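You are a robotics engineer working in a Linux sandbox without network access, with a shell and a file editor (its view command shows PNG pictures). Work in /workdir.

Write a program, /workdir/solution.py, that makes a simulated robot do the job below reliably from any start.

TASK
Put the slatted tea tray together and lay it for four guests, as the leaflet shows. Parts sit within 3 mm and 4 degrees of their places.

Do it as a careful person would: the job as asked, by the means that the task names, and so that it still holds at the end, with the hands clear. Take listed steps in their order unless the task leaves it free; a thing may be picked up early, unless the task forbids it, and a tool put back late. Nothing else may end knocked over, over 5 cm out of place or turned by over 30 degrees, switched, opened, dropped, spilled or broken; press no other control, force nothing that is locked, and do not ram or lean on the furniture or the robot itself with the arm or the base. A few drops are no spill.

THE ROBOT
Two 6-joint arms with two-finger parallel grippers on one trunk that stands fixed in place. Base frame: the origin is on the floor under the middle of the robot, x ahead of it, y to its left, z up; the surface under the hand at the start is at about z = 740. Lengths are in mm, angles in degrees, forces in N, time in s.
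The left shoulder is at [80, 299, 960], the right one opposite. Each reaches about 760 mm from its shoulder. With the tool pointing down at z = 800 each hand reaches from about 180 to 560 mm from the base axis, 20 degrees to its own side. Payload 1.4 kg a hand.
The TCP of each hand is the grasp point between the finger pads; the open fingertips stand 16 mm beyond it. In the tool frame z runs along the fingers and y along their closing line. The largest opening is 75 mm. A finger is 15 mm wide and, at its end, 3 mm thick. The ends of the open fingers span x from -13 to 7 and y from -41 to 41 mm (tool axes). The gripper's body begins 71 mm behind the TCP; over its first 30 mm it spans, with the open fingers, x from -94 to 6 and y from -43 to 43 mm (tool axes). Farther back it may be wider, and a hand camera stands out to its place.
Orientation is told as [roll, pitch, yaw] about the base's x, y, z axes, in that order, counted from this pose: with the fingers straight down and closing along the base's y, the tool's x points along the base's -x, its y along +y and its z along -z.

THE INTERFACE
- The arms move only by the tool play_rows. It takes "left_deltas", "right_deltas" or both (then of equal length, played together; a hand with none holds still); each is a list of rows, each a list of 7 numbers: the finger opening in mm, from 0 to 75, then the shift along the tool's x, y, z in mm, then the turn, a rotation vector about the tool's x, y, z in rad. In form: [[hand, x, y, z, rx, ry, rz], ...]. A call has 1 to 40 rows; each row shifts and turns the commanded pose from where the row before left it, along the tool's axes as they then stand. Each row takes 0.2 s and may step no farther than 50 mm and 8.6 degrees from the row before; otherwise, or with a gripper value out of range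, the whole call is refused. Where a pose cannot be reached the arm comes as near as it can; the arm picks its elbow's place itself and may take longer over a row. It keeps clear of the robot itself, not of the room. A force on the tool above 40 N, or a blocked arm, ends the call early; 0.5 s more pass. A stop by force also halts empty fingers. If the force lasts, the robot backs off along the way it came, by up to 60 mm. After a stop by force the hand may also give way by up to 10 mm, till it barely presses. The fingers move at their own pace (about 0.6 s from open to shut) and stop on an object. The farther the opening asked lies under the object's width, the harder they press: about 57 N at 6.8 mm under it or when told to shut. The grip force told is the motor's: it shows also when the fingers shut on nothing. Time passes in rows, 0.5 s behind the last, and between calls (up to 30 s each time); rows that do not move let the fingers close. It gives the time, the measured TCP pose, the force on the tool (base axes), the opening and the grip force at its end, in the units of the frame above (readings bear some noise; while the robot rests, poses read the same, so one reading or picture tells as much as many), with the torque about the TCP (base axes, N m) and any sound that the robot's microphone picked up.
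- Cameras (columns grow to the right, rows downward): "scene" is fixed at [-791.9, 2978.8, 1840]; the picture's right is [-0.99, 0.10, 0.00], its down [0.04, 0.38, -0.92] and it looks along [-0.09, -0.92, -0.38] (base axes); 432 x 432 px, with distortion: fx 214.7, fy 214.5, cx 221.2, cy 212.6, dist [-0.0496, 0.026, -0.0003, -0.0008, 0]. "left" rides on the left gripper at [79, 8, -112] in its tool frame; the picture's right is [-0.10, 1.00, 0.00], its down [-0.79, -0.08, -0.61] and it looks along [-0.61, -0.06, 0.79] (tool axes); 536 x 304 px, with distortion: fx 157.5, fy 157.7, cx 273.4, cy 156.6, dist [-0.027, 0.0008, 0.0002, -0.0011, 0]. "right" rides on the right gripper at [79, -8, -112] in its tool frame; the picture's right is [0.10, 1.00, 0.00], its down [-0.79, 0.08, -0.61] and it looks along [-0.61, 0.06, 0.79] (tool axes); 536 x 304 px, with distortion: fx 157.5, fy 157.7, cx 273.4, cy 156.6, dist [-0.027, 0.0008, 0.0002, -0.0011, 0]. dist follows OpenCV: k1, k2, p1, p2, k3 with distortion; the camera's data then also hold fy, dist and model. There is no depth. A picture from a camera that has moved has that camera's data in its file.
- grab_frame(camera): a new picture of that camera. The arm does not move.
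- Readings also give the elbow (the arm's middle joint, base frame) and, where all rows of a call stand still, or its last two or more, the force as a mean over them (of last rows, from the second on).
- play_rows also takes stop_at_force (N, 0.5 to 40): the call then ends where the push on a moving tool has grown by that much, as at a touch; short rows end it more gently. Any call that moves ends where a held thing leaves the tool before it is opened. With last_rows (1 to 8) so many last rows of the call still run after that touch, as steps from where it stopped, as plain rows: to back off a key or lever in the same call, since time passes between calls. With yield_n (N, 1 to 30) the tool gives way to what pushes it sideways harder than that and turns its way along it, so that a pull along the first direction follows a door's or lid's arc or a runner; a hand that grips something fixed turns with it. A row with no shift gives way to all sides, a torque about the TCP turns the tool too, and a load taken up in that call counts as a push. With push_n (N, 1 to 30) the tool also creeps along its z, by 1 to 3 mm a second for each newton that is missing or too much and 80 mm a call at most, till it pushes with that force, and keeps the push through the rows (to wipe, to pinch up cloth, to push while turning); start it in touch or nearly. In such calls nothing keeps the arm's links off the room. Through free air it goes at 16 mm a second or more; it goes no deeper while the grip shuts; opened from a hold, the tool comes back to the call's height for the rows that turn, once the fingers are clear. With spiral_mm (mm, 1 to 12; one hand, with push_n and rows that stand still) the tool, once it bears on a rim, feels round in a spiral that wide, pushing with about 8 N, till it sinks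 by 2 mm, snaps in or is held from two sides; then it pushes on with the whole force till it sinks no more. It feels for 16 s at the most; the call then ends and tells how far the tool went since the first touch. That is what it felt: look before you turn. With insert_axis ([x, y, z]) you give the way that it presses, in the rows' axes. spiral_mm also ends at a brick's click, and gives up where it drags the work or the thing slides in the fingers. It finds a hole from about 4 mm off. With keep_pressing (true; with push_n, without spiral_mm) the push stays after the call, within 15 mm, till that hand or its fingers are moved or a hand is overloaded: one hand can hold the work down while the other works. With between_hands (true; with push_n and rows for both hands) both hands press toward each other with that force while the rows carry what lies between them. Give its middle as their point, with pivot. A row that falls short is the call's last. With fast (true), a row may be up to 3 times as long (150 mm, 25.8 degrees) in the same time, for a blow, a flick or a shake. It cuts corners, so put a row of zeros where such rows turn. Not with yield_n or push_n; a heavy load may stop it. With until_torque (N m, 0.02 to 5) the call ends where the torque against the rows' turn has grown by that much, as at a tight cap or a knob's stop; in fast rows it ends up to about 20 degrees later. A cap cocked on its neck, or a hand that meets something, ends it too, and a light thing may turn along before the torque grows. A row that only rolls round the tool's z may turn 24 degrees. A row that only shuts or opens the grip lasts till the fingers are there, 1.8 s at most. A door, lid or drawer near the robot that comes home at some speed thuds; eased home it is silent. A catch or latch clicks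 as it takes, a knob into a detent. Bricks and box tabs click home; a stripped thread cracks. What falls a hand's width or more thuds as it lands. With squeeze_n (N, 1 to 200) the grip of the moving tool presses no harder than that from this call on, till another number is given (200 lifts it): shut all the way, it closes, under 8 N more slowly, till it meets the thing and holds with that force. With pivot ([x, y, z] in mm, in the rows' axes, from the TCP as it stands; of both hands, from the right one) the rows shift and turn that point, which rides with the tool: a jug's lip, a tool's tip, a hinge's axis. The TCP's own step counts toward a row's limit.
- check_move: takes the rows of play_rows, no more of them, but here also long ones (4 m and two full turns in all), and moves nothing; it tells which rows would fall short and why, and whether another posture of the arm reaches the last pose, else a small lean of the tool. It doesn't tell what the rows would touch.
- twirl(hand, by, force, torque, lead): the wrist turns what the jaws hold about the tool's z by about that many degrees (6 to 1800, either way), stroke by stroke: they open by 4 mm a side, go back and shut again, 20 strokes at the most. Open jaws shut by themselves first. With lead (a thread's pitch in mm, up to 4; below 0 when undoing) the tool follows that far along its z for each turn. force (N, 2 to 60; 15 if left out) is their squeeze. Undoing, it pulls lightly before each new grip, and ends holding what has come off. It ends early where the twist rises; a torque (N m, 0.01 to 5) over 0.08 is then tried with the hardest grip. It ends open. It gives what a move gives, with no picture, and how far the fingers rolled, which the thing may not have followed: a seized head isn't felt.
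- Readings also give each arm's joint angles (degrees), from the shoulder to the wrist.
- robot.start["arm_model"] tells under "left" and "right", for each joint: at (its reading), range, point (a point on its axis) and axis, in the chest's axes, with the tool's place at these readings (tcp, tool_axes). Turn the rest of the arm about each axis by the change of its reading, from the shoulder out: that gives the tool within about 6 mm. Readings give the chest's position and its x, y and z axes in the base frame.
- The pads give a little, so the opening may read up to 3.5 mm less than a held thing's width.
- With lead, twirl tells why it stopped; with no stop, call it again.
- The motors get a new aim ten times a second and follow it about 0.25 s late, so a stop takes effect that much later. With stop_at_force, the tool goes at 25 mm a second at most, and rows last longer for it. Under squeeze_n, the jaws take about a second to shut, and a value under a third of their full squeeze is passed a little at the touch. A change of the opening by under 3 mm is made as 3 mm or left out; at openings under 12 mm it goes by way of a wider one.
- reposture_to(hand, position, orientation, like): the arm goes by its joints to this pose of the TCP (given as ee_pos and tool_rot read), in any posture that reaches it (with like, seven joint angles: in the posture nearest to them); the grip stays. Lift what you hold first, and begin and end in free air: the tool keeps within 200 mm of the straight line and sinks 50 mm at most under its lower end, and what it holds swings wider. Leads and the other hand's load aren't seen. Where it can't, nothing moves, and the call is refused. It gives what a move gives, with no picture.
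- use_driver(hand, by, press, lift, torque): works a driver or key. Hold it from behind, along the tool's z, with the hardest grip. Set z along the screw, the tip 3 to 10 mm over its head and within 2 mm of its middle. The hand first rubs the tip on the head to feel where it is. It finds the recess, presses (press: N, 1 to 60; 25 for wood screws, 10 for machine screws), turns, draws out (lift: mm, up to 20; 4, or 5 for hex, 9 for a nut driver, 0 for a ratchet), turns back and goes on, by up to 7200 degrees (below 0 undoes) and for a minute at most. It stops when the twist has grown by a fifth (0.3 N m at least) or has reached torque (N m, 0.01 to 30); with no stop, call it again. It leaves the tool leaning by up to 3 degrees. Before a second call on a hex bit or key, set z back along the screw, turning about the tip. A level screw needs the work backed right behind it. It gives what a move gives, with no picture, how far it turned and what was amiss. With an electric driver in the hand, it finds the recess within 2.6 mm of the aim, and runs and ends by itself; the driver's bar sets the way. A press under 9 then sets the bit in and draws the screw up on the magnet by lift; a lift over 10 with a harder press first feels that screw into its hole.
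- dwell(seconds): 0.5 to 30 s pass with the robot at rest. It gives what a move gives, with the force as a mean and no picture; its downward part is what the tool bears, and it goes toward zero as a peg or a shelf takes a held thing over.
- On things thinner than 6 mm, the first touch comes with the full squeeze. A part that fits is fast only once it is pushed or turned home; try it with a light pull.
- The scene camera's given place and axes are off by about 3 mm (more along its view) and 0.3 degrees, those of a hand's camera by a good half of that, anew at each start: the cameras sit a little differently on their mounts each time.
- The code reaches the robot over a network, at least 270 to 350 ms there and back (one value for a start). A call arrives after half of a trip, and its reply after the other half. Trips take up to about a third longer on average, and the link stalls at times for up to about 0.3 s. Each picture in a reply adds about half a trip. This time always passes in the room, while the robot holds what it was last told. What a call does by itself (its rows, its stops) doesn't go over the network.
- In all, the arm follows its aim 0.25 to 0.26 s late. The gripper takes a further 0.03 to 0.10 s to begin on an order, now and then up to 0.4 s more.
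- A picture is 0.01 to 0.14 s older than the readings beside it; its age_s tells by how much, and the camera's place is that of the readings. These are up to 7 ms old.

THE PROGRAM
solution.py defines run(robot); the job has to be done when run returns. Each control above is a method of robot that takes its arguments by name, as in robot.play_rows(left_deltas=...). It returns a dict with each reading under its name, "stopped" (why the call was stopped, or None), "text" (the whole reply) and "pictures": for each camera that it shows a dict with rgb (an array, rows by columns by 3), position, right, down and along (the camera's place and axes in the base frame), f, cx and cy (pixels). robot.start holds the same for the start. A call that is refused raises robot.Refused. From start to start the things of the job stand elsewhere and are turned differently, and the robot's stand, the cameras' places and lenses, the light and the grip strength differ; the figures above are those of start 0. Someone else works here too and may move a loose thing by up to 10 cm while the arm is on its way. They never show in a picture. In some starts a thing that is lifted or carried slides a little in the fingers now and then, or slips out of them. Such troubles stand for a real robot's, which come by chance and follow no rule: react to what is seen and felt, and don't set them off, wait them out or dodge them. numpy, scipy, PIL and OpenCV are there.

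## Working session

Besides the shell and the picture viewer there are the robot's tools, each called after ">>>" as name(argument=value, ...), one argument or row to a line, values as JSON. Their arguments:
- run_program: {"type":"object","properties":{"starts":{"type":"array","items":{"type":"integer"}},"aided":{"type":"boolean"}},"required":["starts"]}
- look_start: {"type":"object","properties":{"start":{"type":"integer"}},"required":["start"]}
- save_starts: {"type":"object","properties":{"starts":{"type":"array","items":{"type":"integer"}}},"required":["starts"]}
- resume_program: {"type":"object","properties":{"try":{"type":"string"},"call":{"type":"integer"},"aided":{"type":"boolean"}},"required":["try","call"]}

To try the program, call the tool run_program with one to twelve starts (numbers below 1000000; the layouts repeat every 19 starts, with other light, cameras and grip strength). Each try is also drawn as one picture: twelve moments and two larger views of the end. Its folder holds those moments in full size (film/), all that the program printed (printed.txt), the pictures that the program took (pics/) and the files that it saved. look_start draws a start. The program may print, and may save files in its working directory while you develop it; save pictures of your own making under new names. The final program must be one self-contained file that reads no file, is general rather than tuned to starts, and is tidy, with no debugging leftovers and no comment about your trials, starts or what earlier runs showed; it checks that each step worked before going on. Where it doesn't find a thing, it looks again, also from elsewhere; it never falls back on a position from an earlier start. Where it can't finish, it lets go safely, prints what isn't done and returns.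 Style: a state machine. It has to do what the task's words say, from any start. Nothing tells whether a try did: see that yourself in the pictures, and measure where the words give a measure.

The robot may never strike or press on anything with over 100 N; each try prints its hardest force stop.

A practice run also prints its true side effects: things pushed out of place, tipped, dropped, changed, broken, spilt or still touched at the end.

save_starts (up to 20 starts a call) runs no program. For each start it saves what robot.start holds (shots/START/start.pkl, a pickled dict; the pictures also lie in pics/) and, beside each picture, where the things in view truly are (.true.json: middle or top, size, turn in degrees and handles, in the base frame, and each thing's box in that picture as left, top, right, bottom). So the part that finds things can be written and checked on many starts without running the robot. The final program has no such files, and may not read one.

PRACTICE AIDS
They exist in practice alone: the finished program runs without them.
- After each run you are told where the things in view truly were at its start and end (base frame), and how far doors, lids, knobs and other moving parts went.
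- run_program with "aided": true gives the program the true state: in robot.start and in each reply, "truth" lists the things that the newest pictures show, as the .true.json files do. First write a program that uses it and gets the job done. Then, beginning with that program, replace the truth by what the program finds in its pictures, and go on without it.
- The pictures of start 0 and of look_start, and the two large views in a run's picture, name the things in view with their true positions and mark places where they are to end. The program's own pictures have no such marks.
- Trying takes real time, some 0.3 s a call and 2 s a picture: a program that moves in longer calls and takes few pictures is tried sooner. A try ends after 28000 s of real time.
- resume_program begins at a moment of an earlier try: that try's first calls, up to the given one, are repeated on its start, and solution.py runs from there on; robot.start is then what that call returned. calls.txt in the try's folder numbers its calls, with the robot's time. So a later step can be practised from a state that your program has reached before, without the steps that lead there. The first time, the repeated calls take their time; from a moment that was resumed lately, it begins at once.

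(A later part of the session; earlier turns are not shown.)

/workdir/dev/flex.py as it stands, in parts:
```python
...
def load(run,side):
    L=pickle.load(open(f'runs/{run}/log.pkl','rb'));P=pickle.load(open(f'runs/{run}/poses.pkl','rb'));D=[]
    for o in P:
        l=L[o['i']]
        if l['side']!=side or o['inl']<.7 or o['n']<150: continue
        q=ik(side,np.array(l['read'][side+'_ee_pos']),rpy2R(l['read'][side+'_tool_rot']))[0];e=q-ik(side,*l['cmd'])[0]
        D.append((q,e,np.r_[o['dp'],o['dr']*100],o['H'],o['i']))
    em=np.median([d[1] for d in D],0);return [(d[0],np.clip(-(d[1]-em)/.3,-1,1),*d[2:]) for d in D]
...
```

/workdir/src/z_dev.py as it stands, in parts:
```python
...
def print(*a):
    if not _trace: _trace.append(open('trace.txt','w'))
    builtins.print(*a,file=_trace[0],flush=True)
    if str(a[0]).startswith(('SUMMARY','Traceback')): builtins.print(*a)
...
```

```bash
cd /workdir; cat dev/fin.py; cat dev/chk.py; cat src/z_dev.py; ls runs/031_start174
```

```text
# worst true errors at the end of aided runs, from the last truth of each part
import sys,os
from runlib import *
for name in sorted(os.listdir('/workdir/runs')):
    if not name.startswith(tuple(sys.argv[1:])) or not os.path.exists(f'/workdir/runs/{name}/log.pkl'): continue
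    L=pickle.load(open(f'/workdir/runs/{name}/log.pkl','rb'));ts=[l['truth'] for l in L['looks'] if l['state']=='inspect' and l['truth']][-2:]
    if not ts: print(name,'no inspect');continue
    T={(t['name'],*np.round(np.array(t['centre'][:2])/15)):t for tt in ts for t in tt if t['name'] in NAME};F=[t for t in T.values() if t['name']=='tea tray frame'][0];B=inverse(flat(*F['centre'][:2],0,F['yaw']));w={}
    G={PAN:[(0,0,760,0)],SLAT:[(x,0,782,0) for x in range(-100,101,40)],TEAPOT:[(-59,35,816,0)],PITCHER:[(60,35,821,180)],LID:[(-60,35,851,0)],SIEVE:[(60,35,853,0)],CUP:[(x,-47,804,0) for x in (-93,-31,31,93)]}
    for t in T.values():
        sh=NAME[t['name']]
        if sh is FRAME: continue
        p=apply(B,np.array([t['centre']]))[0];g=min(G[sh],key=lambda g:length(p-g[:3]));w[sh.name]=np.maximum(w.get(sh.name,0),(length(p-g[:3]),abs(wrap(t['yaw']-F['yaw']-g[3],sh.period)) if sh.period else 0,t['tilt']))
    print(name,' '.join(f"{k[-7:]} {v[0]:.1f}"+(f'/{v[1]:.0f}' if v[1] else '')+(f' TILT{v[2]}' if v[2]>1 else '')+('!!' if v[0]>2.7 or v[1]>3 else '') for k,v in w.items()))
import re,glob,sys,numpy as np
E={}
for d in sorted(sum((glob.glob(f'/workdir/runs/{p}*') for p in sys.argv[1:]),[])):
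    goal=state=None;res={}
    for l in open(d+'/trace.txt'):
        m=re.match(r' *(\d+)s (\w+) (.*)',l)
        if m:
            state=m[2]
            if state=='reach': goal=m[3].split(' left')[0].split(' right')[0]
            continue
        m=re.search(r'(\d+) [lr] see.*est \[([^]]*)\] yaw (\S+).*TRUE \[([^]]*)\] yaw (\S+)',l)
        if m and state=='check': res[goal]=[np.array(m[i].split(),float)[:2] for i in(2,4)]
    for g,(e,t) in res.items(): E.setdefault(g.split()[0],[]).append(np.r_[e,t])
    if '159' in d: print({g:(e,t) for g,(e,t) in res.items() if g in('lid','sieve','pitcher','teapot')})
for g,a in E.items():
    a=np.array(a);n=np.linalg.norm;print(g,len(a),'est rms %.2f max %.1f'%(np.sqrt((a[:,:2]**2).sum(1).mean()),n(a[:,:2],axis=1).max()),'true rms %.2f max %.1f'%(np.sqrt((a[:,2:]**2).sum(1).mean()),n(a[:,2:],axis=1).max()),'err mean',(a[:,2:]-a[:,:2]).mean(0).round(2),'sd',(a[:,2:]-a[:,:2]).std(0).round(2))


# ---- dev hooks
import pickle, time as _time, traceback, builtins
_trace=[]
def print(*a):
    if not _trace: _trace.append(open('trace.txt','w'))
    builtins.print(*a,file=_trace[0],flush=True)
    if str(a[0]).startswith(('SUMMARY','Traceback')): builtins.print(*a)
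np.set_printoptions(linewidth=220, suppress=True, precision=1)
_NAME={'clay teapot':TEAPOT,'clay teapot lid':LID,'tasting cup':CUP,'tea pitcher':PITCHER,'tea sieve':SIEVE,'slat':SLAT,'drip pan':PAN,'tea tray frame':FRAME}
class _Rec:
    def __init__(s,robot): s.r=robot;s.Refused=robot.Refused;s.start=robot.start;s.log=[];s.n=0;s.truth=robot.start.get('truth');s.t=0
    def __getattr__(s,name):
        def call(**k):
            try: o=getattr(s.r,name)(**k)
            except s.Refused as e: s.log.append((name,k,str(e)));print('   REFUSED',name,e);raise
            s.n+=1;s.t=o.get('time',s.t)
            if name=='grab_frame': s.truth=o.get('truth')
            s.log.append((name,k,{a:({c:{x:y for x,y in p.items() if x!='rgb'} for c,p in b.items()} if a=='pictures' else b) for a,b in o.items()}))
            extra=[l for l in o['text'].split('\n') if not l.startswith(('time','left_','right_','chest')) and 'joints allow' not in l and 'stops so far' not in l] if name!='grab_frame' else []
            if extra: print('   TEXT',s.n,extra)
            return o
        return call
def _truth_of(rec,part,ref=None):
    ts=[t for t in rec.truth or [] if _NAME.get(t['name']) is part.shape]
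    if not ts or part.local is None: return None
    t=min(ts,key=lambda t:length(np.array(t['centre'][:2])-part.pose[:2,3]))
    return t if length(np.array(t['centre'][:2])-part.pose[:2,3])<35 else None
def _rel(rec,job):
    p,st=job.part,job.stop
    if p is None or p.local is None: return ''
    s=''
    if st is not None and (st.base is None or st.base.local is not None) and length((off:=inverse(st.pose)@p.pose)[:2,3])<30:
        s=f" est {off[:3,3]} yaw {wrap(heading(off),p.shape.period or 1e-9):.1f} lean {lean(off):.1f}"
        t,b=_truth_of(rec,p),st.base and _truth_of(rec,st.base)
        if t and b:
            by=b['yaw']+(180 if st.base.shape is FRAME and abs(wrap(b['yaw']-heading(st.base.pose)))>90 else 0)
            o=inverse(flat(*b['centre'][:2],b['centre'][2]-st.base.shape.height/2,by)@st.place)@flat(*t['centre'][:2],t['centre'][2]-p.shape.height/2,t['yaw'])
            s+=f" TRUE {o[:3,3]} yaw {wrap(heading(o),p.shape.period or 1e-9):.1f} tilt {t.get('tilt')}"
    if job.hand and job.grip is not None and p.parent is not job.hand:
        if job._state in('reach','grasp'): s+=f" grasp {difference(job.hand.pose,job.grasp_pose())}"
    if p.parent is job.hand: s+=f" inhand {difference(job.grips.held[job.grip],inverse(p.local))}"
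    if job._state in('reach','grasp','recover','search','check') and (t:=_truth_of(rec,p)): s+=f" M{p.middle} L{lean(p.pose):.0f} T{t['centre']} {t['yaw']} {t['tilt']}"
    return s
def run(robot):
    rec=_Rec(robot);job=Job(rec);job._state='';job._tr=job._n=0;looks=[];look=job.world.look
    def logged(hand,shot=None,fallen=None):
        t0=_time.time();pic=look(hand,shot,fallen);W=job.world;p=job.part
        looks.append(dict(n=0 if shot else rec.n,side=hand.side,state=job._state,cam=hand.camera,mount=hand.mount,width=hand.width,truth=rec.truth,parts=[(q.shape.name,q.pose,q.in_view,q.lost) for q in W.known()]))
        sg=getattr(p,'sighting',None)
        print(f"   {looks[-1]['n']:4d} {hand.side[0]} see {sum(q.in_view for q in W.parts):2d}{'F' if W.frame.in_view else ' '}",'' if p is None else f"{'P%.2f'%sg.agreement if p.in_view else '--'}",[q.shape.name for q in W.known() if q.lost] or '',_rel(rec,job))
        return pic
    job.world.look=logged
    for name in 'survey choose confirm search reach grasp carry put_aside set_aside set_down let_go check inspect finish recover give_up feel_in'.split():
        def wrapped(f=getattr(job,name),name=name):
            job._state=name;info='';job._n+=1;job._tr+=name=='recover'
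            if name=='reach':
                G=job.grips.held[job.grip];info=f"{job.goal.name} {job.hand.side} fam {(GRIPS[job.part.shape]+[None]*5+PINCHES[job.part.shape]).index(job.grips)} at {job.part.pose[:3,3]} lean {lean(job.part.pose):.0f} tilt {180-lean(job.part.pose@G):.0f} to {job.stop and (job.stop.name,job.stop.pose[:2,3])}"
            if name in('carry','check'): info=f'width {job.hand.width}'
            if name not in('choose','let_go'): print(f'{rec.t:6.0f}s {name} {info}')
            return f()
        wrapped.__name__=name;setattr(job,name,wrapped)
    if 'DEV' in globals(): DEV(job,rec)
    try: job.run()
    except Exception: print(traceback.format_exc())
    finally:
        pickle.dump(dict(log=rec.log,looks=looks,start={k:v for k,v in robot.start.items() if k!='pictures'},bare=job.world.bare,white=job.world.white),open('log.pkl','wb'))
        print('SUMMARY',f'troubles {job._tr} states {job._n}',[(g.name,g.tries) for g in job.goals if g.tries!=1],'undone',[g.name for g in job.goals if not g.done])
calls.txt
film
film.png
log.pkl
pics
printed.txt
solution.py
trace.txt
```

```bash
cd /workdir; cat src/e_world.py
```

```text
# ------------------------------------------------------------------------------------------------------------- world

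SEATED = np.array([0, 0, 0.2, 0.15, 0.15, 0])
LOOSE = np.array([6, 6, 2.5, 4, 4, 6.0])
SCALE_DOUBT = 0.008
KIT_RADIUS = 780.0
LEAFLET_HEIGHT, LEAFLET_SLOPE = 270.0, 2.0
MAP_CORNER, MAP_SIZE, CELL, GRID = np.array([0.0, -1100.0]), np.array([1100, 2200]), 10, 2


def cells_under(points, size):
    return tuple(np.moveaxis(((points[..., :2] - MAP_CORNER) / size).astype(int).clip(0, MAP_SIZE // size - 1), -1, 0))


def relief(parts):
    """A fine map of how high the table and these parts on it stand."""
    heights = np.full(MAP_SIZE // GRID, TABLE, np.float32)
    for part in parts:
        if not isinstance(part.parent, Hand):
            points = apply(part.pose, part.shape.skin if lean(part.pose) < 30 else part.shape.surface)
            np.maximum.at(heights, cells_under(points, GRID), points[:, 2])
    return heights


def differ(shape, A, B, shift, angle):
    """Whether two poses of a shape lie more than a shift or an angle apart."""
    change = inverse(A) @ B
    return length(change[:3, 3]) > shift or max(lean(change), abs(heading(change)) if shape.period else 0) > angle


def carry_over(T):
    """Turns a small motion of a frame into that of a frame which sits at T in it."""
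    back = T[:3, :3].T
    return np.block([[back, -np.radians(back @ np.cross(np.eye(3), T[:3, 3]))], [np.zeros((3, 3)), back]])


class Part:
    """A part lies on the table (no parent), sits on another part, or is in a hand."""

    def __init__(self, shape, slot):
        self.shape, self.slot = shape, slot
        self.parent, self.local = None, None
        self.hits = self.misses = 0
        self.in_view = self.covered = False

    @property
    def pose(self):
        if self.local is None:
            raise Trouble(f"it is not known where the {self.shape.name} is")
        return self.local if self.parent is None else self.parent.pose @ self.local

    @property
    def middle(self):
        return apply(self.pose, self.shape.middle[None])[0]

    @property
    def resting(self):
        """The pose, upright unless the part clearly leans."""
        return upright(self.pose) if lean(self.pose) < 6 else self.pose

    @property
    def stands_on_table(self):
        return self.parent is None and abs(self.local[2, 3] - TABLE) < 2 and lean(self.local) < 2

    @property
    def astray(self):
        """Whether the part leans, or lies on something other than the table."""
        return self.pose[2, 3] > TABLE + 5 or lean(self.pose) > 6

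    @property
    def fallen(self):
        return lean(self.pose) > 45

    @property
    def lost(self):
        return self.local is None or self.misses >= 1


class World:
    """A Kalman filter over the arms' errors and the parts' poses, and a map of where the table is bare."""

    def __init__(self, hands):
        n = len(ARM_ERRORS)
        self.hands = hands
        for i, hand in enumerate(hands):
            hand.slot, hand.parent = slice(n * i, n * i + n), None
        shapes = [shape for shape in SHAPES for _ in range(shape.count)]
        self.parts = [Part(shape, slice(2 * n + 6 * i, 2 * n + 6 * i + 6)) for i, shape in enumerate(shapes)]
        self.covariance = np.diag(np.r_[ARM_ERRORS, ARM_ERRORS, np.zeros(6 * len(shapes))] ** 2)
        self.frame = self.parts[0]
        cells = (np.moveaxis(np.indices(MAP_SIZE // CELL), 0, -1) + 0.5) * CELL + MAP_CORNER
        self.cells = np.dstack([cells, np.full(cells.shape[:2], TABLE)])
        self.bare, self.white = np.zeros((2, *cells.shape[:2]), int)
        self.occupied = np.zeros(cells.shape[:2], bool)

    def of(self, shape):
        return [part for part in self.parts if part.shape is shape]

    def known(self):
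        return [part for part in self.parts if part.local is not None]

    def load_on(self, base):
        """The lid or sieve that sits on a vessel, if there is one."""
        return next((part for part in self.known() if part.parent is base and not part.lost), None)

    def is_capped(self, base):
        """Whether a lid or sieve, on a vessel or just over it, hides its best edges."""
        return any(isinstance(base.shape, part.shape.covers) and length(part.middle - base.middle) < 90 and not part.lost
                   for part in self.known() if part.shape is not SLAT)

    def among_kit(self, points):
        """Which points are near enough to the frame not to belong to other work on the table."""
        if self.frame.lost or self.frame.hits < 2:
            return np.ones(points.shape[:-1], bool)
        return length((points - self.frame.middle)[..., :2]) < KIT_RADIUS

    # ---- the filter

    def motion(self, thing):
        """How a part or a hand moves, in its own axes, per unit of the filter's state."""
        J = np.zeros((6, len(self.covariance)))
        if isinstance(thing, Hand):
            J[:, thing.slot] = thing.sensitivity()
        elif thing is not None:
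            J = carry_over(thing.local) @ self.motion(thing.parent)
            J[:, thing.slot] += np.eye(6)
        return J

    def relative_motion(self, parts, hand):
        back, own = inverse(hand.pose), self.motion(hand)
        return np.vstack([self.motion(part) - carry_over(back @ part.pose) @ own for part in parts])

    def blur(self, part, spread):
        """Add doubt to a part's pose: in its own axes or, while it is held, in those of the tool."""
        A = carry_over(part.local if isinstance(part.parent, Hand) else np.eye(4)) * spread
        self.covariance[part.slot, part.slot] += A @ A.T

    def forget(self, part, axes, spread):
        rows = np.arange(part.slot.start, part.slot.stop)[axes]
        self.covariance[rows, :] = self.covariance[:, rows] = 0
        self.covariance[rows, rows] = np.square(spread)

    def attach(self, part, parent):
        """Let a part move with another parent from now on."""
        local = part.pose if parent is None else inverse(parent.pose) @ part.pose
        change = np.eye(len(self.covariance))
        change[part.slot] = self.motion(part) - carry_over(local) @ self.motion(parent)
        self.covariance = change @ self.covariance @ change.T
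        part.parent, part.local = parent, local

    def seat(self, part, height):
        """Take it that a part stands upright at this height over its parent."""
        part.local = flat(*part.local[:2, 3], height, heading(part.local))
        self.forget(part, [2, 3, 4], SEATED[2:5])

    def drop(self, part):
        """Take it that a part has fallen, and lies somewhere under where it was."""
        part.parent, part.local, part.misses = None, flat(*part.pose[:2, 3], TABLE, heading(part.pose)), 1
        self.forget(part, np.arange(6), SEATED + (15, 15, 0, 0, 0, 10))

    def age(self, hand):
        """An arm's wandering error fades and renews itself as the arm moves."""
        if hand.travelled:
            kept, rows = np.exp(-0.03 - hand.travelled / 40), np.arange(hand.slot.start, hand.slot.stop)[WANDER]
            self.covariance[rows, :] *= kept
            self.covariance[:, rows] *= kept
            self.covariance[rows, rows] += (1 - kept ** 2) * ARM_ERRORS[WANDER] ** 2
            hand.errors[WANDER] *= kept
            hand.travelled = 0.0

    def absorb(self, hand, pairs):
        """Update the filter by sightings of parts."""
        parts, n = [part for part, _ in pairs], 6 * len(pairs)
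        information, pull = np.zeros((n, n)), np.zeros(n)
        for i, (part, s) in enumerate(pairs):
            ray, own = np.r_[s.eye, 0, 0, 0], slice(6 * i, 6 * i + 6)
            bias = np.diag(np.r_[[length(s.eye) / 900] * 3, [min(1.0, 20 / max(part.shape.half))] * 3] ** 2)
            damping = np.linalg.inv(np.eye(6) + s.information @ (bias + np.outer(ray, ray) * SCALE_DOUBT ** 2))
            information[own, own], pull[own] = damping @ s.information, damping @ s.pull
        x = np.zeros(len(self.covariance))
        for _ in range(3):
            A, back = self.relative_motion(parts, hand), inverse(hand.camera)
            miss = np.concatenate([difference(s.seen, back @ part.pose) for part, s in pairs])
            gain = self.covariance @ A.T @ np.linalg.inv(np.eye(n) + information @ A @ self.covariance @ A.T)
            step = gain @ (pull + information @ (A @ x - miss)) - x
            x += step
            for other in self.hands:
                other.errors += step[other.slot]
            for part in self.known():
                part.local = part.local @ nudge(step[part.slot])
        self.covariance -= gain @ information @ A @ self.covariance
        self.covariance = (self.covariance + self.covariance.T) / 2

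    # ---- looking

    def look(self, hand, shot=None, fallen=None):
        """Take a picture, follow the known parts in it, and search it for the lost ones, but for a kind that may have fallen over."""
        picture = hand.picture(shot)
        self.age(hand)
        for part in self.known():
            part.in_view = False
            self.blur(part, (0.3, 0.1, 0.3, 0.25, 0.5, 0.25) if part.parent is hand else (0.04, 0.04, 0, 0, 0, 0.03))
        self.track(hand, picture, fallen)
        self.weed()
        for shapes in ((SLAT, PAN, FRAME), (TEAPOT, PITCHER, SIEVE, CUP, LID)):
            self.search(hand, picture, [shape for shape in shapes if shape is not fallen])
        self.map_table(hand, picture)
        picture.camera = hand.camera
        return picture

    def scene(self, hand, but=()):
        back = inverse(hand.camera)
        return [(part.shape, back @ part.pose) for part in self.known() if part not in but and not part.lost]

    def fit(self, hand, picture, parts, extra=0.0):
        A, back = self.relative_motion(parts, hand), inverse(hand.camera)
        covariance = A @ self.covariance @ A.T + np.diag(np.resize(SEATED * 2 + 0.25 + extra, len(A)) ** 2)
        return align(picture, [(part.shape, back @ part.pose) for part in parts], covariance, self.scene(hand, parts))

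    def track(self, hand, picture, fallen):
        back = inverse(hand.camera)
        middles = {part: (back @ part.pose)[:3, 3] for part in self.known()
                   if not part.covered and not (part.lost and part.shape is fallen and part.parent is None)}
        parts = [part for part, at in middles.items() if length(at) < 330 + 5 * max(part.shape.half) and length(at) < 750
                 and at[2] > 0.3 * length(at) - max(part.shape.half)]
        if not parts:
            return
        pairs = list(zip(parts, self.fit(hand, picture, parts)))
        good = [(part, s) for part, s in pairs if s.good and (not part.lost or s.share > 0.3 and s.agreement > 0.72)]
        if good:
            self.absorb(hand, good)
        for part, s in pairs:
            if (part, s) not in good and s.amount > 10 and s.share > 0.25:
                spread = LOOSE * (1, 1, 0, 0, 0, 1) if part.stands_on_table else LOOSE
                wide, = self.fit(hand, picture, [part], spread)
                if wide.good and wide.support > 0.5 and wide.agreement > 0.75 and (wide.share > 0.45 or part.parent is hand):
                    self.blur(part, spread)
                    self.absorb(hand, [(part, wide)])
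                    good.append((part, wide))
                elif s.agreement > 0.7 and not part.lost:
                    self.absorb(hand, [(part, s)])
                    good.append((part, s))
                elif s.share > 0.4 and s.amount > 14 and part.parent is not hand:
                    self.count_miss(part, s)
            if part.parent is hand and part not in dict(good):
                good += self.find_in_hand(hand, picture, part)
        for part, s in good:
            part.hits, part.misses, part.in_view, part.sighting = part.hits + 1, 0, True, s
            if isinstance(part.parent, Part):
                part.parent.misses = 0

    def count_miss(self, part, s):
        """A picture that should show a part does not. Outlines are faint in flat views, and a part that has been put in
        its place is not given up at once."""
        steepness = s.eye[2] / length(s.eye)
        faint = s.inside > (0.5 if part.fallen else 0.35 if steepness < 0.42 else 1) or self.is_capped(part) and s.agreement > 0.25
        if steepness > (0.5 if part.parent else 0.3) and not faint:
            part.misses += 0.5 if part.parent else 1

    def weed(self):
        """Give up parts that are far from the kit and, of two that have come to follow the same thing, the less seen."""
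        for part in self.known():
            if part.parent is None and not self.among_kit(part.middle):
                part.local, part.in_view = None, False
        for a, b in permutations(self.parts, 2):
            if a.shape is b.shape and not a.lost and b.local is not None and b.parent is None:
                if length(a.middle - b.middle) < 9 and (a.parent or a.hits >= b.hits):
                    b.local, b.in_view = None, False

    def compare(self, hand, picture, part, options, spread=LOOSE / 2):
        """Sightings of a part at some poses in the tool's axes, and a score for each."""
        others, covariance = self.scene(hand, [part]), np.diag(spread) ** 2
        tries = [align(picture, [(part.shape, inverse(hand.mount) @ option)], covariance, others)[0] for option in options]
        return tries, np.array([s.good * (s.agreement + 0.3 * s.support) * s.amount / (s.amount + 3) for s in tries])

    def find_in_hand(self, hand, picture, part, options=None):
        """Try other poses for a held part: by default, those after a slide in the fingers and a swing between them."""
        if options is None:
            down = -hand.pose[2, :3]
            options = [pose(slide * down) @ pose((0, 0, 8), turn(1, swing)) @ flat(0, 0, -8) @ part.local
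                       for slide in np.arange(0, 0.7 * part.shape.height + 1, 8) for swing in range(-45, 46, 15)]
        tries, scores = self.compare(hand, picture, part, options, LOOSE / 1.5)
        s = tries[scores.argmax()]
        if scores.max() < 0.8:
            return []
        part.local = hand.mount @ s.seen
        self.blur(part, LOOSE)
        self.absorb(hand, [(part, s)])
        return [(part, s)]

    def check_heading(self, hand, picture, part):
        """From close by, make sure of which way a lip or a spout points."""
        if part.shape.period == 360 and part.in_view and part.shape.opens_to(part.sighting.eye):
            turns = flat(0, 0, 0, np.arange(0, 360, 15))
            tries, scores = self.compare(hand, picture, part, inverse(hand.pose) @ part.pose @ turns, (0.7, 0.7, 0.7, 0.7, 0.7, 6))
            best = scores.argmax() if scores.max() > scores[0] + 0.06 else 0
            turned = heading(inverse(part.pose) @ hand.camera @ tries[best].fitted)
            if scores[best] > 1.02 and abs(turned) > 4:
                part.local = part.local @ flat(0, 0, 0, turned)
                self.forget(part, [5], 10)
                self.absorb(hand, [(part, tries[best])])
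< truncated lines 303-308 >
... = np.vstack([shape.extremes, shape.surface[:300]])
            for colour, mask in masks.items():
                if colour in (COLOUR[shape.contrast], "wood") or shape is SLAT:
                    picture.paint(mask, apply(seen, solid), int(shape is not SLAT or colour in ("yellow", "wood")))
        return {colour: cv2.dilate(mask, np.ones((7, 7), np.uint8)) > 0 for colour, mask in masks.items()}

    def guesses(self, hand, picture, shape, patch):
        """Poses at which a shape might make a patch; an oblong's y axis points away from the robot."""
        camera = hand.camera
        rays = picture.rays(cv2.convexHull(cv2.findNonZero(patch))[:, 0]) @ camera[:3, :3].T
        for level in self.levels(shape, camera[:3, 3], rays.mean(0)) if rays[:, 2].max() < -0.2 else ():
            ground = camera[:3, 3] + rays * (level + shape.waist - camera[2, 3]) / rays[:, 2:]
            (x, y), sides, angle = cv2.minAreaRect(ground[:, :2].astype(np.float32))
            short, long = np.array(sorted(sides)) / 2 / sorted(shape.half)
            if not (0.45 < long < 2.6 and 0.5 < short < 2.0) or length(np.array([x, y]) - camera[:2, 3]) > 620:
                continue
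            if shape.period == 180:
                yaws = [(angle + 90 * ((sides[0] > sides[1]) != (shape.half[0] > shape.half[1]))) % 180 - 180]
            else:
                yaws = np.arange(0, 360, 30) if shape.period else [0.0]
                depth = cv2.distanceTransform(np.pad(patch, 1), cv2.DIST_L2, 5)[1:-1, 1:-1]
                ray = camera[:3, :3] @ picture.rays(np.argwhere(depth > 0.8 * depth.max()).mean(0)[None, ::-1])[0]
                x, y, _ = camera[:3, 3] + ray * (level + shape.waist - camera[2, 3]) / ray[2]
            yield from (flat(x, y, level, yaw) for yaw in yaws)

    def levels(self, shape, eye, ray):
        """The heights at which a part seen along this ray may stand."""
        if shape is not FRAME and self.frame.local is not None:
            spot = apply(inverse(self.frame.pose), (eye + ray * (TABLE + FRAME.height + shape.waist - eye[2]) / ray[2])[None])[0]
            if (np.abs(spot[:2]) < np.array(FRAME.half) + 10).all():
                return TABLE, TABLE + FRAME.floor + 1, TABLE + FRAME.ledge_top, TABLE + FRAME.height
        return TABLE,

    def candidates(self, hand, picture, shape, expected):
        """Sightings of an upright shape in the patches of its colour that no known part accounts for, with score and level."""
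        colour = COLOUR[shape.contrast]
        mask = (picture.colours[colour] & ~expected[colour] & (picture.blind == 0)).astype(np.uint8)
        mask = cv2.morphologyEx(cv2.morphologyEx(mask, cv2.MORPH_CLOSE, np.ones((2, 2))), cv2.MORPH_OPEN, np.ones((3, 3)))
        guesses = [guess for patch in pieces(mask) for guess in self.guesses(hand, picture, shape, patch)]
        guesses += [raised(base.pose, base.shape.height - shape.plug) for base in self.known()
                    if shape in (SIEVE, LID) and base.in_view and isinstance(base.shape, shape.covers)]
        back, others, own = inverse(hand.camera), self.scene(hand), self.motion(hand)
        for guess in guesses:
            A = carry_over(inverse(hand.pose) @ guess) @ own
            doubt = np.sqrt(np.diag(A @ self.covariance @ A.T)).clip(0, 15)
            spread = np.r_[9, 9, doubt[2] + 0.5, doubt[3:5] + 0.3, 4 if shape.period == 180 else 12]
            s, = align(picture, [(shape, back @ guess)], np.diag(spread) ** 2, others)
            if s.good and s.share > 0.55 and s.agreement > 0.72 and s.inside > 0.55 and s.outside < 0.35:
                yield s.agreement + 0.1 * s.share, s, guess[2, 3]

    def search(self, hand, picture, shapes):
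        shapes = [shape for shape in shapes if any(part.lost and part.parent is not hand for part in self.of(shape))]
        if not shapes:
            return
        expected, pairs = self.expected(hand, picture), []
        found = [candidate for shape in shapes for candidate in self.candidates(hand, picture, shape, expected)]
        for _, s, level in sorted(found, key=lambda candidate: -candidate[0]):
            at = hand.camera @ s.fitted
            gaps = {part: length(part.middle - apply(at, s.shape.middle[None])[0]) for part in self.known()}
            free = [part for part in self.of(s.shape) if part.lost and part.parent is not hand
                    and (part.parent is None or gaps.get(part, 0) < 100)]
            rivals = [part for part, gap in gaps.items() if gap < (12 if s.shape is SLAT else 27) and not part.lost
                      and (part.shape is s.shape or part.shape.period != 180)]
            if not free or rivals or not self.among_kit(at[:3, 3]) or any(s.overlaps(other) for _, other in pairs):
                continue
            part = min(free, key=lambda p: gaps.get(p, 150))
            part.parent, part.local = None, flat(*at[:2, 3], level, heading(at))
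            self.forget(part, np.arange(6), SEATED + (60, 60, 0, 0, 0, 15) if level == TABLE else LOOSE * (10, 10, 2, 1, 1, 2))
            part.hits, part.misses, part.in_view, part.sighting = 1, 0, True, s
            pairs.append((part, s))
        if pairs:
            self.absorb(hand, pairs)

    def locate(self, part, hand, pictures):
        """Find a lost part, however it lies, in some pictures; failing that, keep the best clue to where it is."""
        if not part.lost or part is self.frame:
            return
        evidence = Evidence(self, part.shape, pictures)
        clues = evidence.clues()
        if not len(clues):
            return
        merit, T = evidence.best_pose(clues)
        if merit < 0.8:
            part.parent, part.local = None, flat(*clues[0, :2], TABLE)
            return
        if part.shape is not SLAT and abs(T[2, 2]) > 0.95:
            T = T @ pose(part.shape.middle) @ nudge(np.r_[0, 0, 0, np.degrees(np.cross(UP, T[2, :3]) * T[2, 2])]) @ pose(-part.shape.middle)
        part.parent, part.local, part.hits, part.misses = hand, inverse(hand.pose) @ T, len(pictures), 0
        self.forget(part, np.arange(6), 2.5 * np.r_[1, 1, 1, part.shape.wobble])
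        self.attach(part, None)
        if not part.astray:
            self.seat(part, TABLE)

    def map_table(self, hand, picture):
        """Count, for each cell of the table, how often it showed bare wood or something white and unknown."""
        for part in self.known():
            if part.in_view and part.hits > 1 and part.parent is None:
                self.occupied[cells_under(apply(part.pose, part.shape.skin[::9]), CELL)] = True
        if sum(part.in_view for part in self.known()) < 3:
            return
        Q = apply(inverse(hand.camera), self.cells.reshape(-1, 3))
        pixels = picture.project(Q)
        clear = picture.shows(Q) & (length(Q) < min(800, 3.3 * (hand.camera[2, 3] - TABLE)))
        clear &= ~picture.lookup(self.expected(hand, picture)["wood"], pixels)
        wood = cv2.erode(cv2.medianBlur(picture.colours["wood"].astype(np.uint8), 5), np.ones((3, 3))) > 0
        self.bare += (clear & picture.lookup(wood, pixels)).reshape(self.bare.shape)
        self.white += (clear & picture.lookup(picture.pale, pixels)).reshape(self.bare.shape)

    def leaflet(self):
        """How high the leaflet may stand over each cell: it is white, stands behind the frame and leans back."""
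        spots = apply(inverse(self.frame.pose), self.cells) if self.frame.local is not None else 0 * self.cells
        white = (spots[..., 1] > 200) & (self.white > self.bare) & (cv2.dilate(self.occupied.astype(np.uint8), np.ones((3, 3))) == 0)
        for operation, size in ((cv2.MORPH_OPEN, 3), (cv2.MORPH_CLOSE, 7), (cv2.MORPH_OPEN, 9)):
            white = cv2.morphologyEx(white.astype(np.uint8), operation, np.ones((size, size)))
        near = (white > 0) & (np.abs(spots[..., 0]) < 350)
        if not near.any():
            return white * np.float32(LEAFLET_HEIGHT)
        depths = [spots @ turn(2, angle)[:, 1] for angle in range(-30, 31, 2)]
        depth = max((depth - depth[near].min() for depth in depths), key=lambda depth: np.exp(-depth[near] / 20).sum())
        rise = np.where(depth > -15, LEAFLET_SLOPE * (depth + 18), np.inf)
        return (cv2.dilate(white, np.ones((3, 3))) * np.minimum(rise, LEAFLET_HEIGHT)).astype(np.float32)

    def table(self):
        return cv2.morphologyEx(((self.bare > self.white) | self.occupied).astype(np.uint8), cv2.MORPH_CLOSE, np.ones((3, 3))) > 0

    def work_area(self):
        """The cells of bare table among the places where parts have been seen."""
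        hull = np.zeros(self.bare.shape, np.uint8)
        cv2.fillConvexPoly(hull, cv2.convexHull(np.argwhere(self.occupied)[:, ::-1].astype(np.int32)), 1)
        return (cv2.dilate(hull, np.ones((11, 11))) > 0) & self.table()


class Evidence:
    """What some pictures of the table say together about where a missing part lies, at whatever lean."""

    def __init__(self, world, shape, pictures):
        self.shape, self.parts = shape, [part for part in world.known() if not part.lost]
        self.heights, self.table, self.rng = relief(self.parts), world.table() & world.among_kit(world.cells), np.random.default_rng(0)
        self.views = [(picture, *self.votes(picture)) for picture in pictures]
        self.body = shape.surface[:100]

    def votes(self, picture):
        """For each pixel: whether it speaks for the part or against it, and how far off the known things are."""
        colour = COLOUR[self.shape.contrast]
        depths = np.full((2, *picture.blind.shape), 9999, np.float32)
        for part in self.parts:
            Q = apply(inverse(picture.camera) @ part.pose, np.vstack([part.shape.skin, part.shape.surface]))
            Q = Q[Q[:, 2] > 20]
            column, row = np.clip(picture.project(Q).round(), 0, picture.size - 1).astype(int).T
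            np.minimum.at(depths[int(COLOUR[part.shape.contrast] == colour)], (row, column), length(Q))
        unlike, alike = cv2.erode(depths[0], np.ones((3, 3))), cv2.erode(depths[1], np.ones((5, 5)))
        votes = np.where(picture.colours[colour], alike >= unlike, -1) * (picture.blind == 0)
        return np.pad(cv2.blur(votes.astype(np.float32), (3, 3))[1:-1, 1:-1], 1), np.minimum(unlike, alike)

    def at(self, points):
        """The votes for some points; the background beyond the table has none to give."""
        total = -2.0 * len(self.views) * (points[..., 2] < self.heights[cells_under(points, GRID)] - 2)
        for picture, votes, depths in self.views:
            eye, Q = picture.camera[:3, 3], apply(inverse(picture.camera), points)
            pixels = picture.project(Q)
            ground = eye + (points - eye) * (eye[2] - TABLE) / np.maximum(eye[2] - points[..., 2:], 1)
            seen = (Q[..., 2] > 20) & (length(Q) < picture.lookup(depths, pixels) + 5)
            total += seen * np.minimum(picture.lookup(votes, pixels), self.table[cells_under(ground, CELL)])
        return total

    def clues(self):
        """The points in space that most pictures speak for, the best one first."""
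        points = [np.zeros((1, 3))]
        for picture, votes, _ in self.views:
            rays = picture.rays(self.rng.permutation(np.argwhere(votes > 0.6))[:3000, ::-1]) @ picture.camera[:3, :3].T
            rays = rays[rays[:, 2] < -0.4]
            drops = TABLE + self.rng.uniform(0, 120, (12, len(rays), 1)) - picture.camera[2, 3]
            points.append((picture.camera[:3, 3] + rays * drops / rays[:, 2:]).reshape(-1, 3))
        points = np.vstack(points)
        votes = self.at(points)
        return points[np.argsort(-votes)[:min(300, (votes > max(0.7, 0.6 * votes.max())).sum())]]

    def scores(self, T):
        points = apply(T, self.shape.extremes), apply(T, self.body)
        gap = np.minimum(*((p[..., 2] - self.heights[cells_under(p, GRID)]).min(-1) for p in points))
        return self.at(points[1]).mean(-1) - 0.04 * np.abs(gap) - 9 * (lean(T) > self.shape.most_lean)

    def rough_poses(self, clues, at_rest):
        """Unlike poses in which the part takes in the clues, lies on something and keeps out of what is seen to be empty:
        either as it would rest on a level top, or at any lean."""
        yaw, roll = self.rng.uniform(0, 360, (2, 4000))
        leans = self.rng.choice(self.shape.rests, 4000) if at_rest else self.rng.uniform(0, self.shape.most_lean, 4000)
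        R, middle = turn(2, yaw) @ turn(0, leans) @ turn(2, roll), pose(self.shape.middle)
        T = pose(self.rng.choice(clues, len(R)) - (R @ self.rng.choice(self.body, len(R))[..., None])[..., 0], R)
        order = np.argsort(-self.scores(T))
        T = T[np.concatenate([order[leans[order] // 45 == band][:12] for band in range(5)])]
        for spread in np.geomspace(6, 1, 16):
            steps = self.rng.normal(0, spread, (len(T), 16, 6)) * (self.rng.random((len(T), 16, 6)) < 0.5)
            steps[:, 0] = 0
            steps[..., 3:] = steps[..., 5:] * T[:, None, 2, :3] * self.shape.wobble[2] if at_rest else steps[..., 3:] * self.shape.wobble
            tries = T[:, None] @ middle @ nudge(steps.reshape(-1, 6)).reshape(-1, 16, 4, 4) @ inverse(middle)
            scores = self.scores(tries)
            T, scores = tries[np.arange(len(T)), scores.argmax(1)], scores.max(1)
        chosen = []
        for i in np.argsort(-scores):
            if scores[i] > max(0.4 * scores.max(), 0) and all(differ(self.shape, T[i], other, 10, 18) for other in chosen):
                chosen.append(T[i])
        return chosen[:9]

    def best_pose(self, clues):
        """The pose of most merit; a lip or a spout hardly shows in the rough poses, so it is tried all round."""
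        def best(poses):
            return max(map(self.refined, poses), key=lambda fit: fit[0], default=(0, None))

        merit, T = best(self.rough_poses(clues, True) + self.rough_poses(clues, False))
        return best(T @ flat(0, 0, 0, np.arange(0, 360, 20))) if merit and self.shape.period == 360 else (merit, T)

    def refined(self, T):
        """The pose near by whose outline best fits all pictures, and its merit, which is less where it looks unsteady."""
        for spread in (3.0, 1.5, 0.7):
            doubt = np.diag(spread * np.r_[1, 1, 1, self.shape.wobble]) ** 2
            information, pull, found, amount = np.linalg.inv(doubt), np.zeros(6), 0.0, 15.0
            for picture, _, _ in self.views:
                back = inverse(picture.camera)
                s, = align(picture, [(self.shape, back @ T)], doubt, [(part.shape, back @ part.pose) for part in self.parts])
                information += s.information
                pull += s.pull + s.information @ difference(back @ T, s.seen)
                found, amount = found + s.agreement * s.amount, amount + s.amount
            T = T @ nudge(np.linalg.solve(information, pull))
        unsteady = min(18, *np.abs(lean(T) - self.shape.rests))
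        return found / amount + 0.4 * self.scores(T) / len(self.views) - 0.006 * unsteady, T
```

```bash
cd /workdir; cat > /tmp/t.py <<'E'
import pickle,sys
sys.path.insert(0,'/workdir/dev')
for name in sys.argv[1:]:
    L=pickle.load(open(f'/workdir/runs/{name}/log.pkl','rb'))
    last=None
    for l in L['looks']:
        if not l['truth']: continue
        F=[t for t in l['truth'] if t['name']=='tea tray frame']
        if F:
            s=(F[0]['centre'],F[0]['yaw'])
            if s!=last: print(l['n'],l['state'],s); last=s
    for t in [l for l in L['looks'] if l['state']=='inspect'][-1]['truth']: print(t['name'],t['centre'],t['yaw'],t['tilt'])
E
python3 /tmp/t.py 031_start174 031_start189; grep -n -A25 'reach drip' runs/031_start174/trace.txt | head -60; python3 dev/chk.py 031 030 029
```

```text
0 survey ([474.0, 21.0, 764.0], -135.0)
222 check ([475.0, 22.0, 764.0], -135.0)
drip pan [478.0, 22.0, 760.0] 45.0 0
slat [405.0, -49.0, 782.0] -135.0 0
slat [546.0, 91.0, 782.0] 45.0 0
slat [518.0, 64.0, 782.0] 45.0 0
slat [489.0, 36.0, 782.0] 45.0 0
slat [461.0, 8.0, 782.0] -135.0 0
slat [433.0, -20.0, 782.0] 45.0 0
clay teapot [542.0, 39.0, 816.0] -136.0 0
clay teapot lid [543.0, 39.0, 851.0] -22.0 0
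tea pitcher [455.0, -46.0, 821.0] 44.0 0
tea sieve [455.0, -47.0, 853.0] -74.0 0
tasting cup [374.0, -11.0, 804.0] 11.0 0
tasting cup [419.0, 34.0, 804.0] 39.0 0
tasting cup [463.0, 77.0, 804.0] 18.0 0
tasting cup [507.0, 120.0, 804.0] 173.0 0
tea tray frame [475.0, 22.0, 764.0] -135.0 0
0 survey ([420.0, 350.0, 764.0], -90.0)
drip pan [418.0, 350.0, 760.0] -90.0 0
slat [420.0, 370.0, 782.0] 90.0 0
slat [420.0, 450.0, 782.0] 90.0 0
slat [420.0, 410.0, 782.0] 90.0 0
slat [420.0, 330.0, 782.0] 90.0 0
slat [420.0, 291.0, 782.0] 90.0 0
slat [420.0, 251.0, 782.0] -90.0 0
clay teapot [453.0, 408.0, 816.0] -90.0 0
clay teapot lid [452.0, 409.0, 851.0] 124.0 0
tea pitcher [455.0, 290.0, 821.0] 90.0 0
tea sieve [455.0, 290.0, 853.0] -150.0 0
tasting cup [373.0, 258.0, 804.0] -85.0 0
tasting cup [372.0, 444.0, 804.0] -137.0 0
tasting cup [372.0, 382.0, 804.0] -159.0 0
tasting cup [373.0, 319.0, 804.0] 13.0 0
tea tray frame [420.0, 350.0, 764.0] -90.0 0
14:    49s reach drip pan left fam 0 at [635.7 183.  740. ] lean 0 tilt 30 to ('drip pan', array([463.2,  12.6]))
15-     27 l see  7F P1.00   grasp [37.7  1.6 55.   0.9  0.3 -0.7] M[636.9 182.2 752.5] L0 T[644.0, 195.0, 752.0] -52.0 0
16-    54s grasp 
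17-     29 l see  4F P1.00   grasp [ 5.3  2.3 17.5 -0.5 -0.7  0.1] M[637.3 182.  752.6] L0 T[644.0, 195.0, 752.0] -52.0 0
18-     32 l see  4F P1.00   grasp [ 8.5 -0.1 20.2 -0.  -0.5  0.5] M[637.6 182.  752.6] L0 T[644.0, 195.0, 752.0] -52.0 0
19-     35 l see  4F P1.00   grasp [13.6 -0.1 22.9 -0.   0.1  0.1] M[637.5 182.5 752.6] L0 T[644.0, 195.0, 752.0] -52.0 0
20-     38 l see  4F P1.00   grasp [12.8 -0.3 20.6  0.2  0.1 -0.2] M[637.6 182.4 752.7] L0 T[644.0, 195.0, 752.0] -52.0 0
21-     40 l see  4F P0.97   grasp [ 1.7  0.   1.6  0.2  0.2 -0.2] M[637.8 182.4 752.7] L0 T[644.0, 195.0, 752.0] -52.0 0
22-     43 l see  4F P1.00   grasp [ 6.2 -2.2  4.8  0.5  0.7 -0.3] M[637.9 182.3 752.7] L0 T[644.0, 195.0, 752.0] -52.0 0
23-     46 l see  4F P0.95   grasp [-1.8 -1.5 -2.3  0.1 -0.   0.1] M[638.  182.2 752.7] L0 T[644.0, 195.0, 752.0] -52.0 0
24-     49 l see  4F P0.94   grasp [-2.9  0.3 -2.2 -0.2 -0.2  0.3] M[638.1 182.2 752.7] L0 T[644.0, 195.0, 752.0] -52.0 0
25-    86s carry width 5.5
26-     52 l see  4F P1.00   inhand [ 2.8 -0.5  2.   0.   0.3 -0.3]
27-     54 l see  5  P0.71   est [ 5.8 -2.9 49.3] yaw -0.4 lean 1.0 TRUE [ 6.4 -0.7 46.7] yaw 0.0 tilt 1 inhand [ 2.6 -0.7  2.1 -0.5  0.2 -0.3]
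28-    93s set_down 
29-     56 l see  5  P0.98   est [ 5.1 -1.9 38.4] yaw -0.5 lean 0.9 TRUE [ 4.9  0.7 35.7] yaw 0.0 tilt 1 inhand [ 2.6 -0.7  2.1 -0.6  0.3 -0.2]
30-     59 l see  5  P0.80   est [ 0.1  3.  47.8] yaw -0.3 lean 0.5 TRUE [ 0.7  6.4 44.7] yaw 1.0 tilt 0 inhand [ 2.5 -0.8  2.1 -0.7  0.2 -0.2]
31-     62 l see  5  P0.79   est [-0.8  1.7 46.7] yaw 0.1 lean 0.5 TRUE [-0.7  4.9 43.7] yaw 1.0 tilt 0 inhand [ 2.5 -0.8  2.1 -0.8  0.2 -0.2]
32-     64 l see  4F P0.94   est [-0.2  1.4 32.6] yaw 0.6 lean 0.3 TRUE [-1.4  4.2 29.7] yaw 1.0 tilt 0 inhand [ 2.7 -0.8  2.3 -0.8  0.3 -0.2]
33-     67 l see  4F P1.00   est [ 0.4  1.5 30.1] yaw 0.7 lean 1.3 TRUE [-1.4  4.2 26.7] yaw 1.0 tilt 2 inhand [ 2.8 -0.7  2.4 -1.  -0.6  0. ]
34-   112s put_aside 
35-   112s carry width 5.5
36-     69 l see  5  P0.70   inhand [ 2.7 -0.7  2.3 -1.  -0.9 -0.1]
37-     71 l see  7F P0.98   est [-5.   0.3 37.4] yaw 0.5 lean 1.5 inhand [ 2.7 -0.7  2.3 -0.6 -1.  -0.1]
38-   118s set_aside 
39-     73 l see  5F P1.00   est [-3.3  1.5  5.6] yaw 0.2 lean 1.0 inhand [ 2.7 -0.7  2.3 -0.4 -0.9 -0.1]
--
45:   135s reach drip pan left fam 0 at [635.3 195.1 740.1] lean 0 tilt 30 to ('drip pan', array([465.4,  10.9]))
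46-     86 l see  8F P1.00   grasp [34.1 -8.2 58.5  0.9  0.4  0.2] M[635.4 195.2 752.6] L0 T[639.0, 208.0, 752.0] -29.0 0
47-   138s grasp 
48-     88 l see  8F P1.00   grasp [18.5 -2.4 23.1  0.3  1.1 -0.2] M[635.3 195.2 752.6] L0 T[639.0, 208.0, 752.0] -29.0 0
49-     91 l see  7F P1.00   grasp [12.4  0.6 20.7  0.1  0.3 -0. ] M[635.3 195.  752.6] L0 T[639.0, 208.0, 752.0] -29.0 0
50-     93 l see  5F P1.00   grasp [ 2.2  0.7 -0.4  0.   0.3 -0.2] M[635.3 195.  752.7] L0 T[639.0, 208.0, 752.0] -29.0 0
51-     96 l see  6F P1.00   grasp [ 2.2  1.3  1.8 -0.1  0.1 -0.1] M[635.3 194.9 752.7] L0 T[639.0, 208.0, 752.0] -29.0 0
52-     99 l see  6F P1.00   grasp [ 3.6 -2.3  2.2  0.4  0.8 -0.1] M[635.2 194.8 752.7] L0 T[639.0, 208.0, 752.0] -29.0 0
53-    102 l see  4F P1.00   grasp [-2.6 -0.7 -2.1  0.1 -0.4  0.2] M[635.2 194.6 752.7] L0 T[639.0, 208.0, 752.0] -29.0 0
54-   162s carry width 5.7
55-    105 l see  8F P1.00   inhand [ 2.7 -0.4  2.5  0.   0.7 -0.1]
56-    107 l see  4  P0.62   est [ 4.8 -0.9 48.7] yaw -0.3 lean 1.0 TRUE [ 4.2  1.4 45.7] yaw 0.0 tilt 1 inhand [ 2.6 -0.3  2.4 -0.3  0.6 -0.3]
57-   168s set_down 
58-    109 l see  4  P0.98   est [ 3.1 -1.6 38.6] yaw -0.3 lean 0.4 TRUE [ 2.1  2.1 35.7] yaw 0.0 tilt 0 inhand [ 2.6 -0.3  2.4 -0.2  0.7 -0.3]
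59-    112 l see  4  P0.93   est [ 1.4 -0.4 43.1] yaw -0.3 lean 0.3 TRUE [ 0.   2.8 40.7] yaw 0.0 tilt 0 inhand [ 2.6 -0.3  2.4 -0.3  0.6 -0.3]
60-    114 l see  5F P1.00   est [-0.4 -0.9 17.2] yaw 0.2 lean 1.0 TRUE [-1.4  1.4 14.7] yaw 0.0 tilt 1 inhand [ 2.7 -0.3  2.4 -0.2  0.7 -0.3]
61-    117 l see  5F P1.00   est [-0.5  0.  18.7] yaw 0.1 lean 0.2 TRUE [-2.1  2.1 15.7] yaw 0.0 tilt 0 inhand [ 2.7 -0.3  2.4 -0.1  0.7 -0.2]
62-    119 l see  5F P1.00   est [-1.  -0.1  2.3] yaw 0.1 lean 0.4 TRUE [-2.1  2.1  0.7] yaw 0.0 tilt 0 inhand [ 2.7 -0.3  2.4  0.2  0.8 -0.2]
63-   188s check width 15.8
64-    123 l see  6F P1.00   est [-1.7 -1.1  0.1] yaw 0.1 lean 0.0 TRUE [-2.1  2.1 -0.3] yaw 0.0 tilt 0 M[466.   12.9 760.6] L0 T[477.0, 21.0, 760.0] 45.0 0
65-    125 l see  6F P1.00   est [-0.8 -1.   0.2] yaw -0.0 lean 0.0 TRUE [-2.1  2.1 -0.3] yaw 0.0 tilt 0 M[465.6  12.4 760.6] L0 T[477.0, 21.0, 760.0] 45.0 0
66-   192s reach slat 1 left fam 0 at [ 223.8 -201.8  740. ] lean 0 tilt 10 to ('slat 1', array([538. ,  80.2]))
67-    127 l see  7  P1.00   grasp [ 0.7 -7.8 56.   1.7 -0.8  0.4] M[ 223.3 -202.1  746.1] L0 T[236.0, -198.0, 746.0] -44.0 0
68-   202s grasp 
69-    129 l see  8  P0.97   grasp [ 3.  -0.6 16.2  0.5 -0.  -0.2] M[ 223.3 -202.1  746.1] L0 T[236.0, -198.0, 746.0] -44.0 0
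70-    131 l see  8  P1.00   grasp [-1.5  4.2 -2.2 -0.9 -0.7  0.2] M[ 223.4 -202.2  746.1] L0 T[236.0, -198.0, 746.0] -44.0 0
{'pitcher': (array([-0.4,  0.3]), array([-1.,  0.])), 'teapot': (array([ 0. , -0.5]), array([2., 0.])), 'sieve': (array([-0.7,  0.9]), array([-1.,  0.])), 'lid': (array([ 0.1, -1.8]), array([-1.1, -2. ]))}
drip 36 est rms 1.15 max 1.9 true rms 1.51 max 3.0 err mean [ 0.41 -0.23] sd [0.77 0.78]
slat 206 est rms 0.78 max 1.8 true rms 1.03 max 2.2 err mean [-0.09 -0.03] sd [0.6  0.47]
pitcher 35 est rms 1.01 max 1.7 true rms 1.30 max 2.5 err mean [-0.18  0.01] sd [0.65 0.47]
sieve 35 est rms 0.84 max 1.4 true rms 0.91 max 2.0 err mean [-0.1  -0.17] sd [0.48 0.46]
cup 135 est rms 1.13 max 6.1 true rms 1.26 max 3.0 err mean [-0.1  -0.03] sd [0.62 0.49]
teapot 30 est rms 0.98 max 1.5 true rms 1.26 max 2.2 err mean [0.82 0.41] sd [0.56 0.42]
lid 30 est rms 1.13 max 2.1 true rms 1.39 max 2.3 err mean [-1.11  0.15] sd [0.37 0.42]
```

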